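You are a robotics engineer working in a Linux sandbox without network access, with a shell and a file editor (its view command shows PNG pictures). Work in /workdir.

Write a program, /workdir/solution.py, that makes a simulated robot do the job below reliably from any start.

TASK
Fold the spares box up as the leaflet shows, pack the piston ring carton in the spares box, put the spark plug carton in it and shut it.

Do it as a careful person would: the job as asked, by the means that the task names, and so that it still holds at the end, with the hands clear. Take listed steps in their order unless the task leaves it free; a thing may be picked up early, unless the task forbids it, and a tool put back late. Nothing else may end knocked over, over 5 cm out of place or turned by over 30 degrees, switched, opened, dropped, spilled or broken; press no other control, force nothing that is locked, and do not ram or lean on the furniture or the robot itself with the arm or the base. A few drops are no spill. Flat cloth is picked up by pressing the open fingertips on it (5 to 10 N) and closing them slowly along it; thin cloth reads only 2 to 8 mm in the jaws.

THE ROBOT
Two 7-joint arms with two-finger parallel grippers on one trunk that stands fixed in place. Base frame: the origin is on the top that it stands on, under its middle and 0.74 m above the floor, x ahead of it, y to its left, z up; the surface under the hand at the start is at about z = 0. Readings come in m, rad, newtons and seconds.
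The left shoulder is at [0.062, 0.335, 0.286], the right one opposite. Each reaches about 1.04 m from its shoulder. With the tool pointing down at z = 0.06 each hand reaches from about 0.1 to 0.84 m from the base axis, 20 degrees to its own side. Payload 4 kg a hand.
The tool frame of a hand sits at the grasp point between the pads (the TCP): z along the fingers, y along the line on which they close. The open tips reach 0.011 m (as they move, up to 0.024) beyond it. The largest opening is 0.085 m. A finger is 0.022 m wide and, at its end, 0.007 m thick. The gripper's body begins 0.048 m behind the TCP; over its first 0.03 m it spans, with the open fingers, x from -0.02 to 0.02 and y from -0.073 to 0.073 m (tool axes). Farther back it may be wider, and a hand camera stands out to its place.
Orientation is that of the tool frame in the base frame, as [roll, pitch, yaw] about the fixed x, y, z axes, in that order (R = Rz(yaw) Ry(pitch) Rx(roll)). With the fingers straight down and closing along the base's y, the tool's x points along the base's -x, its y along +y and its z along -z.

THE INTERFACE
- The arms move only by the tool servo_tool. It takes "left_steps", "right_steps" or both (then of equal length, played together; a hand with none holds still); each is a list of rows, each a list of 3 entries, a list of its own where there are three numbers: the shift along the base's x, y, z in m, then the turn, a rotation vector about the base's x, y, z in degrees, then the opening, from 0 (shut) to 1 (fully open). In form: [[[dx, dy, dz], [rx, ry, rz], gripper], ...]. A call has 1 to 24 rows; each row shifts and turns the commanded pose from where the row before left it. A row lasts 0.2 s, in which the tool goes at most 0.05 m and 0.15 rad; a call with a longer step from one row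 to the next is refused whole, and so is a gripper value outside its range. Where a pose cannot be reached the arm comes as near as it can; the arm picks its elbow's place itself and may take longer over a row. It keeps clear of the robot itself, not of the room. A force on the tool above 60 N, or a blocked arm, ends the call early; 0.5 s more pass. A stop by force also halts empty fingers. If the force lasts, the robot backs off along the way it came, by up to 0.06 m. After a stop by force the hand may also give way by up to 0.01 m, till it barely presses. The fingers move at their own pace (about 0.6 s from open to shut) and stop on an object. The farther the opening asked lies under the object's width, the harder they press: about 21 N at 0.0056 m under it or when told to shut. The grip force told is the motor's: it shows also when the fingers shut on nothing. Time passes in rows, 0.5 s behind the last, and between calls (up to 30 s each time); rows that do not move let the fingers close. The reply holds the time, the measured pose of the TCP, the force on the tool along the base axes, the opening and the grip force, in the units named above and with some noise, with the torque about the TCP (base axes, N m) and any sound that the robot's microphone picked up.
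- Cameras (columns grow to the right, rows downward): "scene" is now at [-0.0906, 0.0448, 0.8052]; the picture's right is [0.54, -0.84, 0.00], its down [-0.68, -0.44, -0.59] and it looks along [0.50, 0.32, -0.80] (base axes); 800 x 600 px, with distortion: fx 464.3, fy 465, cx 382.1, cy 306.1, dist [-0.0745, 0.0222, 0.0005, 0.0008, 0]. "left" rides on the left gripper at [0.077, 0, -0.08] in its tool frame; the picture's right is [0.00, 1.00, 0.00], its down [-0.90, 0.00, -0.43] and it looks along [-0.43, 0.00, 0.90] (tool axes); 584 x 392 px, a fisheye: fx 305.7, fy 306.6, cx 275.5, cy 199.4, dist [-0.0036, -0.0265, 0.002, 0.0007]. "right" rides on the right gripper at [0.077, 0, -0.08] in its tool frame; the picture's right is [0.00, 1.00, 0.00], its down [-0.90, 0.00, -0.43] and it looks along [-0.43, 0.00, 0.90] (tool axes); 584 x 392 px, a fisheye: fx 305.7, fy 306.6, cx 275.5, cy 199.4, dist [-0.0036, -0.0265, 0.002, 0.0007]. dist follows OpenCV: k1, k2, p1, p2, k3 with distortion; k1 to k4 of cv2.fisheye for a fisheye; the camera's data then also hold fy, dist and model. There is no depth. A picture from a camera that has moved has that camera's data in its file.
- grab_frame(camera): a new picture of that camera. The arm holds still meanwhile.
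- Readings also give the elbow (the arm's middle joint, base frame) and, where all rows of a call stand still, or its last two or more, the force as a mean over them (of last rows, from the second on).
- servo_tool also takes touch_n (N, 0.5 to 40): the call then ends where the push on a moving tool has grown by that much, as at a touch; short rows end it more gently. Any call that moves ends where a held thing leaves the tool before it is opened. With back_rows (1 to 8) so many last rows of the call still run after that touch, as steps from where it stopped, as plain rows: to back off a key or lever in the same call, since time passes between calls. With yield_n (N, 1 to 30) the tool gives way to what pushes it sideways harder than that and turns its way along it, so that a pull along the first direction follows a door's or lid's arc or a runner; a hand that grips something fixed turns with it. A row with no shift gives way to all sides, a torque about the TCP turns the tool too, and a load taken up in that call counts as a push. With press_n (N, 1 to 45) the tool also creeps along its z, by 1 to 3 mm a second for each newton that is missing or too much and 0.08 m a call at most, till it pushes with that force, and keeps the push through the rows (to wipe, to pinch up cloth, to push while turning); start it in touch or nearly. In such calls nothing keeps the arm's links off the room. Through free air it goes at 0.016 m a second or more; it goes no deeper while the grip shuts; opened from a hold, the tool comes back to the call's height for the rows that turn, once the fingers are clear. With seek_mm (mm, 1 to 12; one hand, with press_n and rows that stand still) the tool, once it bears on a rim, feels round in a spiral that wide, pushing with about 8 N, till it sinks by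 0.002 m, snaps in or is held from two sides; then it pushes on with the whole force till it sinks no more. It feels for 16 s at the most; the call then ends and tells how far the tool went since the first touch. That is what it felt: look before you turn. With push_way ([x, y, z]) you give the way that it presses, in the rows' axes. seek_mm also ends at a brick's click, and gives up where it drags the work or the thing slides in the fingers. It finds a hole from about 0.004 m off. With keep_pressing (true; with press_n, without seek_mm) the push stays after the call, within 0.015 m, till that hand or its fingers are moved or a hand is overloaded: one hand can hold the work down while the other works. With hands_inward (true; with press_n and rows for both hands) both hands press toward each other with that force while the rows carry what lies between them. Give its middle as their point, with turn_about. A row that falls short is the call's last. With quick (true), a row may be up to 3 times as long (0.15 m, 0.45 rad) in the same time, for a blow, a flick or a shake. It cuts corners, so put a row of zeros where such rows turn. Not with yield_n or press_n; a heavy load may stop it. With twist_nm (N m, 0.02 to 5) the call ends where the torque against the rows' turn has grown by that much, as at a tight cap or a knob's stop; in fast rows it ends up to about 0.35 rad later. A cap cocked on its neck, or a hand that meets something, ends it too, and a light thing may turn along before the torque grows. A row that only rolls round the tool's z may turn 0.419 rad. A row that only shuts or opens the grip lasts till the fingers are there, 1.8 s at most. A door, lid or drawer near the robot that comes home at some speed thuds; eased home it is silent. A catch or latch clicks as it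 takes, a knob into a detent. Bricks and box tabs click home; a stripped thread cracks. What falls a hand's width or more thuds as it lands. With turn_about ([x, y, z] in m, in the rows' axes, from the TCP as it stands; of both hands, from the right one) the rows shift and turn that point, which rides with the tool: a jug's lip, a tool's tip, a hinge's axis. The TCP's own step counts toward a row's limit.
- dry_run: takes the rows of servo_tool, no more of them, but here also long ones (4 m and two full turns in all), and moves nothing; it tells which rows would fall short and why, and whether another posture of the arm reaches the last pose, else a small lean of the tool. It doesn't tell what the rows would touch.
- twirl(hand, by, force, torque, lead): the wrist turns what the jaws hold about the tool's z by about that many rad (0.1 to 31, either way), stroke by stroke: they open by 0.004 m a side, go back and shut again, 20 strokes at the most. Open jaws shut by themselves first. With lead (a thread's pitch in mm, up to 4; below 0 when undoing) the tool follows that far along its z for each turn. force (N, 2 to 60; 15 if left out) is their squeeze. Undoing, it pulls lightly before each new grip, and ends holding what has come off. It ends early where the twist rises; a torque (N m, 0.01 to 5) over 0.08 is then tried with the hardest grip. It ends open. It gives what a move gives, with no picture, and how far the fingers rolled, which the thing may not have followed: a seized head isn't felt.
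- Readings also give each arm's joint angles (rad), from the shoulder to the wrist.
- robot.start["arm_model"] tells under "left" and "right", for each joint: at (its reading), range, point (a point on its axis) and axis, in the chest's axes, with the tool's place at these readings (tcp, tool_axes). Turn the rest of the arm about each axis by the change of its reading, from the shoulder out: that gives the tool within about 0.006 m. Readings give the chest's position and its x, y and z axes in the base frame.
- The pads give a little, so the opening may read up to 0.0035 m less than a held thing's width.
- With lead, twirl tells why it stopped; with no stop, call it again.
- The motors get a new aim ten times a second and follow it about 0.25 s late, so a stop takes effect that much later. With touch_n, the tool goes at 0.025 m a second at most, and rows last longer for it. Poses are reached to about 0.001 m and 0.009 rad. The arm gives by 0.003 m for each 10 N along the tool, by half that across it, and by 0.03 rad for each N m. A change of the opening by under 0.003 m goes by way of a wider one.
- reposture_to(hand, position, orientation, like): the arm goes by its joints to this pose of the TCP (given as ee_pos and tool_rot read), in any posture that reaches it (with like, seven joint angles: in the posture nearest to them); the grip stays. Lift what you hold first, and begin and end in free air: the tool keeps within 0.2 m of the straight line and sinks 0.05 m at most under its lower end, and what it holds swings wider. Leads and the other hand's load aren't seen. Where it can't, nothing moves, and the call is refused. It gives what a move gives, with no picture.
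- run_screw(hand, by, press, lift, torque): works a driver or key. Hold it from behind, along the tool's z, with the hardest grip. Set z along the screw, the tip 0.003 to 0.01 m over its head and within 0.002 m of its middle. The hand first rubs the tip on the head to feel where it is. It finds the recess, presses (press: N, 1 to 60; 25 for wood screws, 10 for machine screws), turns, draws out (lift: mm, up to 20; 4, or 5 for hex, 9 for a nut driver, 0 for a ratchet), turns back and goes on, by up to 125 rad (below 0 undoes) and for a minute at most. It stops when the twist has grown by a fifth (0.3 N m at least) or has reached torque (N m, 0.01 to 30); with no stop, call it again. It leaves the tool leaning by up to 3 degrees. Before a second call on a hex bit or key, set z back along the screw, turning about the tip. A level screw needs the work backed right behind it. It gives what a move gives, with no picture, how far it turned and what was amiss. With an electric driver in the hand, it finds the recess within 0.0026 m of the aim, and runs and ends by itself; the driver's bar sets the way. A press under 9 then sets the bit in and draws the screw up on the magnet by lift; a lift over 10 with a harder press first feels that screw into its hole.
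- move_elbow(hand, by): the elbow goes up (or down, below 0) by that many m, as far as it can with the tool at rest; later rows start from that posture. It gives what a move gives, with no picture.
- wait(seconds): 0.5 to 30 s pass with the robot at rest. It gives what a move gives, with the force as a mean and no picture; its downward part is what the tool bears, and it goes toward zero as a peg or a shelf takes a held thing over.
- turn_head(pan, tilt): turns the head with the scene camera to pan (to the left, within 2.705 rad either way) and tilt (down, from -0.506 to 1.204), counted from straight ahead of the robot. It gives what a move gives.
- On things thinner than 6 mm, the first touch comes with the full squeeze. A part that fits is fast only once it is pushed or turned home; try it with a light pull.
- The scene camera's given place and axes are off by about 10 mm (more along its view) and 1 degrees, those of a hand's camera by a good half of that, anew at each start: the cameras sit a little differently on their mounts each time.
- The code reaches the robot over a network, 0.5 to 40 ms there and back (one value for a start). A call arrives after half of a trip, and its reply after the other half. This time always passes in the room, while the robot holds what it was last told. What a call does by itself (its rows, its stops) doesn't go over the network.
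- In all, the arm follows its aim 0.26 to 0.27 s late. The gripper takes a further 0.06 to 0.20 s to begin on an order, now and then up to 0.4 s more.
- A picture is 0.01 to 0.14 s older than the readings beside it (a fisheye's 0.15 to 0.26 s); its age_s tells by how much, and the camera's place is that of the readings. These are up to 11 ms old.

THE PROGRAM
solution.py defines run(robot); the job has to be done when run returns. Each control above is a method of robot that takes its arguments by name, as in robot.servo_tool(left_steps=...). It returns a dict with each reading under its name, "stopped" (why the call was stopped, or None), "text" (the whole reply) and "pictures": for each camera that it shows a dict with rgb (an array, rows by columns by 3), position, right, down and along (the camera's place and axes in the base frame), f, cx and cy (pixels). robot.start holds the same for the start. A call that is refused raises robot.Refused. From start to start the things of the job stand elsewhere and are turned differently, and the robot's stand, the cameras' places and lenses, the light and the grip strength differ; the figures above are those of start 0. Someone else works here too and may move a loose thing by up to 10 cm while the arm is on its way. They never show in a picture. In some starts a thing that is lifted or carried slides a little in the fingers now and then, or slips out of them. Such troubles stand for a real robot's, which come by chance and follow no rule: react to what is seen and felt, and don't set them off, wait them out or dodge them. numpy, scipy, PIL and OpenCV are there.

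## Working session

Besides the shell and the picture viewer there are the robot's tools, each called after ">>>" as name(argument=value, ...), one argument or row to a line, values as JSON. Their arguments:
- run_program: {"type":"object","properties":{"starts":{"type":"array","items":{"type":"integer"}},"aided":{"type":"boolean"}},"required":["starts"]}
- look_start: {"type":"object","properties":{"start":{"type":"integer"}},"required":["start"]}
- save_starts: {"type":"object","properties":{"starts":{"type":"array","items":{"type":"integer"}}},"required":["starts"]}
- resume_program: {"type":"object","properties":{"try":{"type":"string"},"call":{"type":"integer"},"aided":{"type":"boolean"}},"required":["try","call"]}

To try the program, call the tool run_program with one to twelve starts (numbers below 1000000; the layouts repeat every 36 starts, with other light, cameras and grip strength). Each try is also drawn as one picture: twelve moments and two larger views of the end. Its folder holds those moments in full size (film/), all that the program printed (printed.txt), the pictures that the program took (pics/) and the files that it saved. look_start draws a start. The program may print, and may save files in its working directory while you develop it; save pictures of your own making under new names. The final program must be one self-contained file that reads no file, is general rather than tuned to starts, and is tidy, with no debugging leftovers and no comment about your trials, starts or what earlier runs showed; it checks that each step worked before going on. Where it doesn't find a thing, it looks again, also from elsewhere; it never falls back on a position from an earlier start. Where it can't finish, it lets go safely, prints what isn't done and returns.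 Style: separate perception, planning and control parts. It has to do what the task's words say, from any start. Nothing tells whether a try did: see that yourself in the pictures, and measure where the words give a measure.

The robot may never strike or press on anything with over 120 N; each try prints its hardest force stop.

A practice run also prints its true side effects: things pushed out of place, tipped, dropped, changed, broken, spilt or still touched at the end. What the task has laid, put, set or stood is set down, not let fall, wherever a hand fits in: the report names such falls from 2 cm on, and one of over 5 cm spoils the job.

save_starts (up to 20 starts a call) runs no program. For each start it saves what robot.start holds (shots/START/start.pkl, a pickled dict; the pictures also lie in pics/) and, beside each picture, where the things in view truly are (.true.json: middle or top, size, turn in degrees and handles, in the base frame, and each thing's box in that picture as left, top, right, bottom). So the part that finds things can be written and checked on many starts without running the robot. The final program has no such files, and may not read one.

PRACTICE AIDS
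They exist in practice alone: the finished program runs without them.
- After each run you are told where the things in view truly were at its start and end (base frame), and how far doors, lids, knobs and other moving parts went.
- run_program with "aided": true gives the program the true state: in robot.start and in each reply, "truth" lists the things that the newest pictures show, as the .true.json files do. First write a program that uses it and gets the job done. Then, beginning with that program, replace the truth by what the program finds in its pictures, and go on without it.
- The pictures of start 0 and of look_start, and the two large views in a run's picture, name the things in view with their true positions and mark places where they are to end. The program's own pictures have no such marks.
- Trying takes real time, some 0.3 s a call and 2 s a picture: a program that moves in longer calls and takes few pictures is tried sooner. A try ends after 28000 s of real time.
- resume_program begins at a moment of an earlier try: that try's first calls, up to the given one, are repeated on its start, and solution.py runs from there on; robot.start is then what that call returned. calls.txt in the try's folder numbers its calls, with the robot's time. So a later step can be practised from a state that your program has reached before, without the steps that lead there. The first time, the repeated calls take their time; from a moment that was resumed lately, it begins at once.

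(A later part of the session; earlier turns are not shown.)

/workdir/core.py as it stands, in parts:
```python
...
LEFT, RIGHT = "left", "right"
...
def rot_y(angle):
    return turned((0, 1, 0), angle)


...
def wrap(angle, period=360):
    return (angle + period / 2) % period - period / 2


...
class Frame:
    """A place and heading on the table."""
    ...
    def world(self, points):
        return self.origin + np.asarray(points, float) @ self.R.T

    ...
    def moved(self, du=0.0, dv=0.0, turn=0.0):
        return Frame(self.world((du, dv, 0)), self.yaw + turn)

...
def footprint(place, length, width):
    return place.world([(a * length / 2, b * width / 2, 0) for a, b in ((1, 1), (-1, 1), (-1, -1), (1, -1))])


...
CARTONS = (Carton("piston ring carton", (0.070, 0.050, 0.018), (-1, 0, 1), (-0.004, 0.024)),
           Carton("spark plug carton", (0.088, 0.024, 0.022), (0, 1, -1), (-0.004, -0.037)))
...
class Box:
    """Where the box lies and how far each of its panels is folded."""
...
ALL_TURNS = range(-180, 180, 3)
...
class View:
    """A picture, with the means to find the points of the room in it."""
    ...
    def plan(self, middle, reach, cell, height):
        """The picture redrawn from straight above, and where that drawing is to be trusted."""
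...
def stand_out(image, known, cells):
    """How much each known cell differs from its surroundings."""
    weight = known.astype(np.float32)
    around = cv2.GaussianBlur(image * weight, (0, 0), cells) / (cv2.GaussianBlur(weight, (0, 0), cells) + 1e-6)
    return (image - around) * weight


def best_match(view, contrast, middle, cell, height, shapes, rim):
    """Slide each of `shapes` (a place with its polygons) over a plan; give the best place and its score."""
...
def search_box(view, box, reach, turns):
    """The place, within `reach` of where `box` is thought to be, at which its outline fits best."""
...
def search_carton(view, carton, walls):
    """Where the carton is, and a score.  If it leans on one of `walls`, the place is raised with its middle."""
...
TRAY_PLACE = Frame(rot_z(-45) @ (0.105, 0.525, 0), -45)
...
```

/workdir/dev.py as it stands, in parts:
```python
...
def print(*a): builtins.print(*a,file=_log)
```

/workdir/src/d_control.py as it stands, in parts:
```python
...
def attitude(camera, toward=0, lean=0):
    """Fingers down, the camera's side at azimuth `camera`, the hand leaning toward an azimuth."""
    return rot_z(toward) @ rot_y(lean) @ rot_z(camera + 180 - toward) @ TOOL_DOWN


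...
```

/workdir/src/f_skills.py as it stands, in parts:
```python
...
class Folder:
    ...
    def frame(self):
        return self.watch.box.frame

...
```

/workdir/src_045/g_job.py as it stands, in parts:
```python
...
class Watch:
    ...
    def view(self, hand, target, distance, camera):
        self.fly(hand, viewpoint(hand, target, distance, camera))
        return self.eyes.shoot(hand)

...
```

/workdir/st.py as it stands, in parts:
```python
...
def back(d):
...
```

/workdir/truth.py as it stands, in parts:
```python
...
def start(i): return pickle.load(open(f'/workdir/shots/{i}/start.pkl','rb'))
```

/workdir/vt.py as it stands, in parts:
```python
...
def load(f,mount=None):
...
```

```bash
cd /workdir && cat runs/061_start4/log.txt | sed 's/box(0,0,-180d)//' | cut -c1-330
```

```text
1 5s fly r(-230,-437,320) w16  
2 8s fly r(-180,-454,319)  
3 10s straighten -0.08 0.34 -0.00 1.32 -0.00 1.48 0.08 like -0.06 0.34 0.00 1.33 0.00 1.47 0.06 off 0.4  
4 14s fly l(207,-370,317) w70  
5 15s straighten -0.02 0.68 -0.46 1.22 -0.50 1.61 1.24 like 0.23 0.63 0.00 1.23 0.00 1.27 1.13 off 0.4  
6 0s  v006_left.pkl 
7 20s lower l(213,-325,241) w70  
   LEAF [0.351, 0.041, 0.133] -101.0 0 True
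8 22s set_opening l(209,-321,235) w3  
   LEAF [0.35, 0.041, 0.133] -101.0 0 True
9 24s shift l(209,-321,266) F(0,-0,-2) w3  
10 0s  v010_scene.pkl 
   LEAF [0.351, 0.041, 0.164] -100.0 1 True
11 27s shift l(309,-420,305) F(0,-0,-3) w3  
12 0s  v012_scene.pkl 
   LEAF [0.451, 0.14, 0.203] -100.0 0 True
13 29s shift l(310,-421,256) F(0,0,-3) w3  
14 31s  l(309,-420,235) F(-0,0,-2) w3  stopped in row 6 (left hand): the force on the tool changed by as much as was asked; the commanded pose now lies on the row's line, as far along as the tool got
   LEAF [0.451, 0.139, 0.133] -101.0 0 True
15 33s set_opening l(312,-421,237) w51  
16 34s shift l(308,-462,303) w51  
17 0s  v017_scene.pkl 
   LEAF [0.451, 0.139, 0.133] -101.0 0 True
18 39s fly l(-25,-163,53) box(0,-43,-180d) 
19 41s  l(-24,-165,0.1) F(0,-1,3) box(0,-43,-180d) 
20 43s shift l(-22,-153,0.0)  
21 44s shift l(-23,-142,0.1) F(0,-2,4) box(-1,6,-180d) 
22 46s shift l(-24,-129,0.0) F(0,-2,3) box(-2,20,-179d) 
23 0s  v023_scene.pkl box(-2,20,-179d)
{'name': 'spares box', 'centre': [0.041, -0.176, 0.002], 'size': [0.173, 0.143, 0.003], 'yaw': 180.0, 'tilt': 0, 'foot_top_z': [0.0, 0.003]}
24 48s shift l(-24,-131,152) box(-1,-21,-179d) 
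25 51s fly l(276,-134,150) box(47,-35,-179d) 
DRY plug 25 0.00 left hand would fall short: row 2, 3, 4 (row 2: joint 4 at its end (1 is at the shoulder); short by 0.038 m and 0.0 rad; no clear posture reaches the last pose from here; it does with the tool turned by [0.209, -0.105, -0.105] rad about the base axes)
DRY plug 25 0.02 left hand would fall short: row 2, 3, 4 (row 2: joint 4 at its end (1 is at the shoulder); short by 0.01 m and 0.0 rad; no clear posture reaches the last pose from here; it does with the tool turned by [0.209, -0.105, -0.105] rad about the base axes)
DRY plug 35 0.00 left hand would fall short: row 4 (row 4: joint 4 at its end (1 is at the shoulder); short by 0.017 m and 0.0 rad; no clear posture reaches the last pose from here; it does with the tool turned by [0.192, -0.087, -0.157] rad about the base axes)
DRY plug 35 0.02 every row is in reach
DRY plug 45 0.00 every row is in reach
DRY plug 45 0.02 every row is in reach
DRY plug 55 0.00 every row is in reach
DRY plug 55 0.02 every row is in reach
DRY plug top 25 left hand would fall short: row 4 (row 4: joint 4 at its end (1 is at the shoulder); short by 0.011 m and 0.0 rad; no clear posture reaches the last pose from here; it does with the tool turned by [0.227, -0.087, -0.087] rad about the base axes)
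DRY plug top 35 every row is in reach
DRY plug top 45 every row is in reach
DRY ring 0 every row is in reach
DRY ring 10 every row is in reach
DRY ring 20 every row is in reach
```

>>> save_starts(
  starts=[40,76,112,148,184,220,256,292,328,364,400,436],
)

```text
shots/40: start.pkl, pics/000_scene.true.json, pics/000_right.true.json, pics/000_left.true.json
shots/76: start.pkl, pics/000_scene.true.json, pics/000_right.true.json, pics/000_left.true.json
shots/112: start.pkl, pics/000_scene.true.json, pics/000_right.true.json, pics/000_left.true.json
shots/148: start.pkl, pics/000_scene.true.json, pics/000_right.true.json, pics/000_left.true.json
shots/184: start.pkl, pics/000_scene.true.json, pics/000_right.true.json, pics/000_left.true.json
shots/220: start.pkl, pics/000_scene.true.json, pics/000_right.true.json, pics/000_left.true.json
shots/256: start.pkl, pics/000_scene.true.json, pics/000_right.true.json, pics/000_left.true.json
shots/292: start.pkl, pics/000_scene.true.json, pics/000_right.true.json, pics/000_left.true.json
shots/328: start.pkl, pics/000_scene.true.json, pics/000_right.true.json, pics/000_left.true.json
shots/364: start.pkl, pics/000_scene.true.json, pics/000_right.true.json, pics/000_left.true.json
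shots/400: start.pkl, pics/000_scene.true.json, pics/000_right.true.json, pics/000_left.true.json
shots/436: start.pkl, pics/000_scene.true.json, pics/000_right.true.json, pics/000_left.true.json
```

```bash
cd /workdir
cat > t18.py <<'E'
from vt import *
import json
def polys(f): return [f.world([(-.0965,-.21,0),(-.0965,.21,0),(.0545,.21,.265),(.0545,-.21,.265)]),footprint(f,.193,.42)]
def search_leaflet(view,middle):
    place=Frame(middle,0)
    for reach,turns in((.5,range(-180,180,6)),(.45,range(-180,180,6)),(.4,range(-10,11,2)),(.4,range(-4,5,1))):
        cell=.006; mid=place.origin
        rgb,known=view.plan(mid,reach+.2,cell,0)
        c=np.clip(stand_out(np.log(rgb.min(axis=2)+30),known,.03/cell),-.3,.3)
        score,place=best_match(view,c,mid,cell,0,[(place.moved(turn=t),polys(place.moved(turn=t))) for t in turns],.02)
    return place,score
for n in [4,40,76,112,148,184,220,256,292,328,364,400,436,1,3,0,2]:
    s=pickle.load(open(f'shots/{n}/start.pkl','rb')); v=View(s['pictures']['scene'],np.zeros(6),np.zeros((0,4)))
    T={t['name']:t for t in json.load(open(f'shots/{n}/pics/000_scene.true.json'))['things']}
    t0=time.time(); pl,sc=search_leaflet(v,TRAY_PLACE.origin*(1,.5,0)); t=T.get('box leaflet')
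    b,sb=search_box(v,Box(Frame(v.middle,0)),.3,ALL_TURNS)
    cs=[search_carton(v,c,[]) for c in CARTONS]
    print(n,np.round(pl.origin[:2],3).tolist(),round(wrap(pl.yaw)),'%.3f'%sc,t and (t['centre'][:2],t['yaw']+90),'| box',np.round(b.frame.origin[:2],3).tolist(),b.frame.yaw,'%.3f'%sb,'|',[(np.round(p.origin[:2],2).tolist(),round(float(k),2)) for p,k in cs],np.round(s['left_ee_pos'],2).tolist(),np.round(s['head pan, tilt'],2).tolist())
E
python3 t18.py
```

```text
4 [0.295, 0.496] -84 0.085 ([0.351, 0.041], -11.0) | box [0.059, -0.181] 90.0 0.081 | [([0.12, 0.07], 0.26), ([0.04, 0.24], 0.19)] [0.54, -0.05, 0.31] [0.0, 1.09]
40 [0.259, 0.532] -76 0.105 ([0.351, 0.041], -11.0) | box [0.04, -0.153] 90.0 0.074 | [([0.1, 0.1], 0.22), ([0.03, 0.26], 0.18)] [0.45, -0.08, 0.34] [-0.18, 1.25]
76 [0.361, 0.064] -12 0.132 ([0.351, 0.041], -11.0) | box [0.059, -0.154] 90.0 0.084 | [([0.12, 0.1], 0.26), ([0.04, 0.27], 0.2)] [0.54, -0.01, 0.28] [-0.1, 1.25]
112 [0.211, 0.448] -66 0.060 ([0.351, 0.041], -11.0) | box [0.085, -0.19] 87.0 0.077 | [([0.14, 0.06], 0.2), ([0.07, 0.22], 0.19)] [0.46, -0.05, 0.26] [0.09, 1.2]
148 [0.361, 0.058] -10 0.135 ([0.351, 0.041], -11.0) | box [0.066, -0.163] 90.0 0.083 | [([0.12, 0.09], 0.24), ([0.04, 0.26], 0.19)] [0.54, -0.06, 0.3] [-0.34, 1.2]
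184 [0.355, 0.034] -11 0.104 ([0.351, 0.041], -11.0) | box [0.072, -0.185] 90.0 0.081 | [([0.12, 0.07], 0.19), ([0.05, 0.23], 0.19)] [0.46, -0.01, 0.26] [-0.36, 1.2]
220 [0.361, 0.046] -12 0.133 ([0.351, 0.041], -11.0) | box [0.062, -0.171] 87.0 0.082 | [([0.12, 0.09], 0.2), ([0.05, 0.25], 0.16)] [0.37, -0.06, 0.33] [0.08, 1.25]
256 [0.313, 0.538] -80 0.091 ([0.351, 0.041], -11.0) | box [0.065, -0.155] 90.0 0.077 | [([0.12, 0.09], 0.25), ([0.05, 0.26], 0.18)] [0.54, -0.05, 0.28] [-0.1, 1.03]
292 [0.325, 0.514] -83 0.095 ([0.351, 0.041], -11.0) | box [0.054, -0.177] 90.0 0.080 | [([0.11, 0.08], 0.21), ([0.04, 0.24], 0.18)] [0.45, -0.09, 0.25] [0.34, 1.2]
328 [0.373, 0.034] -10 0.132 ([0.351, 0.041], -11.0) | box [0.074, -0.183] 90.0 0.073 | [([0.13, 0.08], 0.18), ([0.06, 0.24], 0.16)] [0.46, -0.02, 0.24] [0.16, 1.2]
364 [0.343, 0.514] -82 0.091 ([0.351, 0.041], -11.0) | box [0.075, -0.192] 87.0 0.070 | [([0.13, 0.07], 0.24), ([0.06, 0.23], 0.16)] [0.54, -0.03, 0.3] [0.34, 1.2]
400 [0.379, 0.052] -10 0.117 ([0.351, 0.041], -11.0) | box [0.069, -0.183] 90.0 0.072 | [([0.13, 0.08], 0.25), ([0.05, 0.25], 0.2)] [0.54, -0.02, 0.28] [-0.27, 1.2]
436 [0.325, 0.526] -76 0.088 ([0.351, 0.041], -11.0) | box [0.071, -0.18] 90.0 0.077 | [([0.13, 0.07], 0.23), ([0.05, 0.23], 0.2)] [0.45, -0.08, 0.34] [-0.09, 1.1]
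1 [0.217, 0.04] -133 0.185 ([0.219, 0.036], 229.0) | box [0.363, 0.352] -66.0 0.085 | [([0.65, 0.18], 0.14), ([0.51, 0.17], 0.17)] [0.42, 0.63, 0.32] [0.56, 1.11]
3 [0.217, 0.07] -133 0.190 ([0.232, 0.059], 227.0) | box [0.245, 0.523] -48.0 0.061 | [([0.5, 0.4], 0.23), ([0.61, 0.26], 0.18)] [0.43, 0.59, 0.33] [0.5, 1.02]
0 [0.235, 0.076] -127 0.174 None | box [0.33, 0.412] -21.0 0.060 | [([0.62, 0.11], 0.21), ([0.54, 0.26], 0.2)] [0.4, 0.48, 0.29] [0.57, 0.93]
2 [0.199, 0.058] -128 0.198 None | box [0.342, 0.338] -45.0 0.080 | [([0.56, 0.04], 0.18), ([0.61, 0.21], 0.15)] [0.42, 0.64, 0.32] [0.15, 0.92]
```

```bash
cd /workdir && wc -l src/*.py && cat build.sh && cat solution.py
```

```text
  112 src/a_head.py
   99 src/b_model.py
  354 src/c_perc.py
  223 src/d_control.py
  181 src/e_plan.py
  435 src/f_skills.py
  131 src/f_watch.py
  108 src/g_job.py
 1643 total
#!/bin/bash
cd /workdir; cat src/a_head.py src/b_model.py src/c_perc.py src/d_control.py src/e_plan.py src/f_watch.py src/f_skills.py src/g_job.py > core.py; python3 -c "import core"
import sys; sys.path.insert(0,'/workdir')
import x4
def run(robot): x4.run(robot)
```

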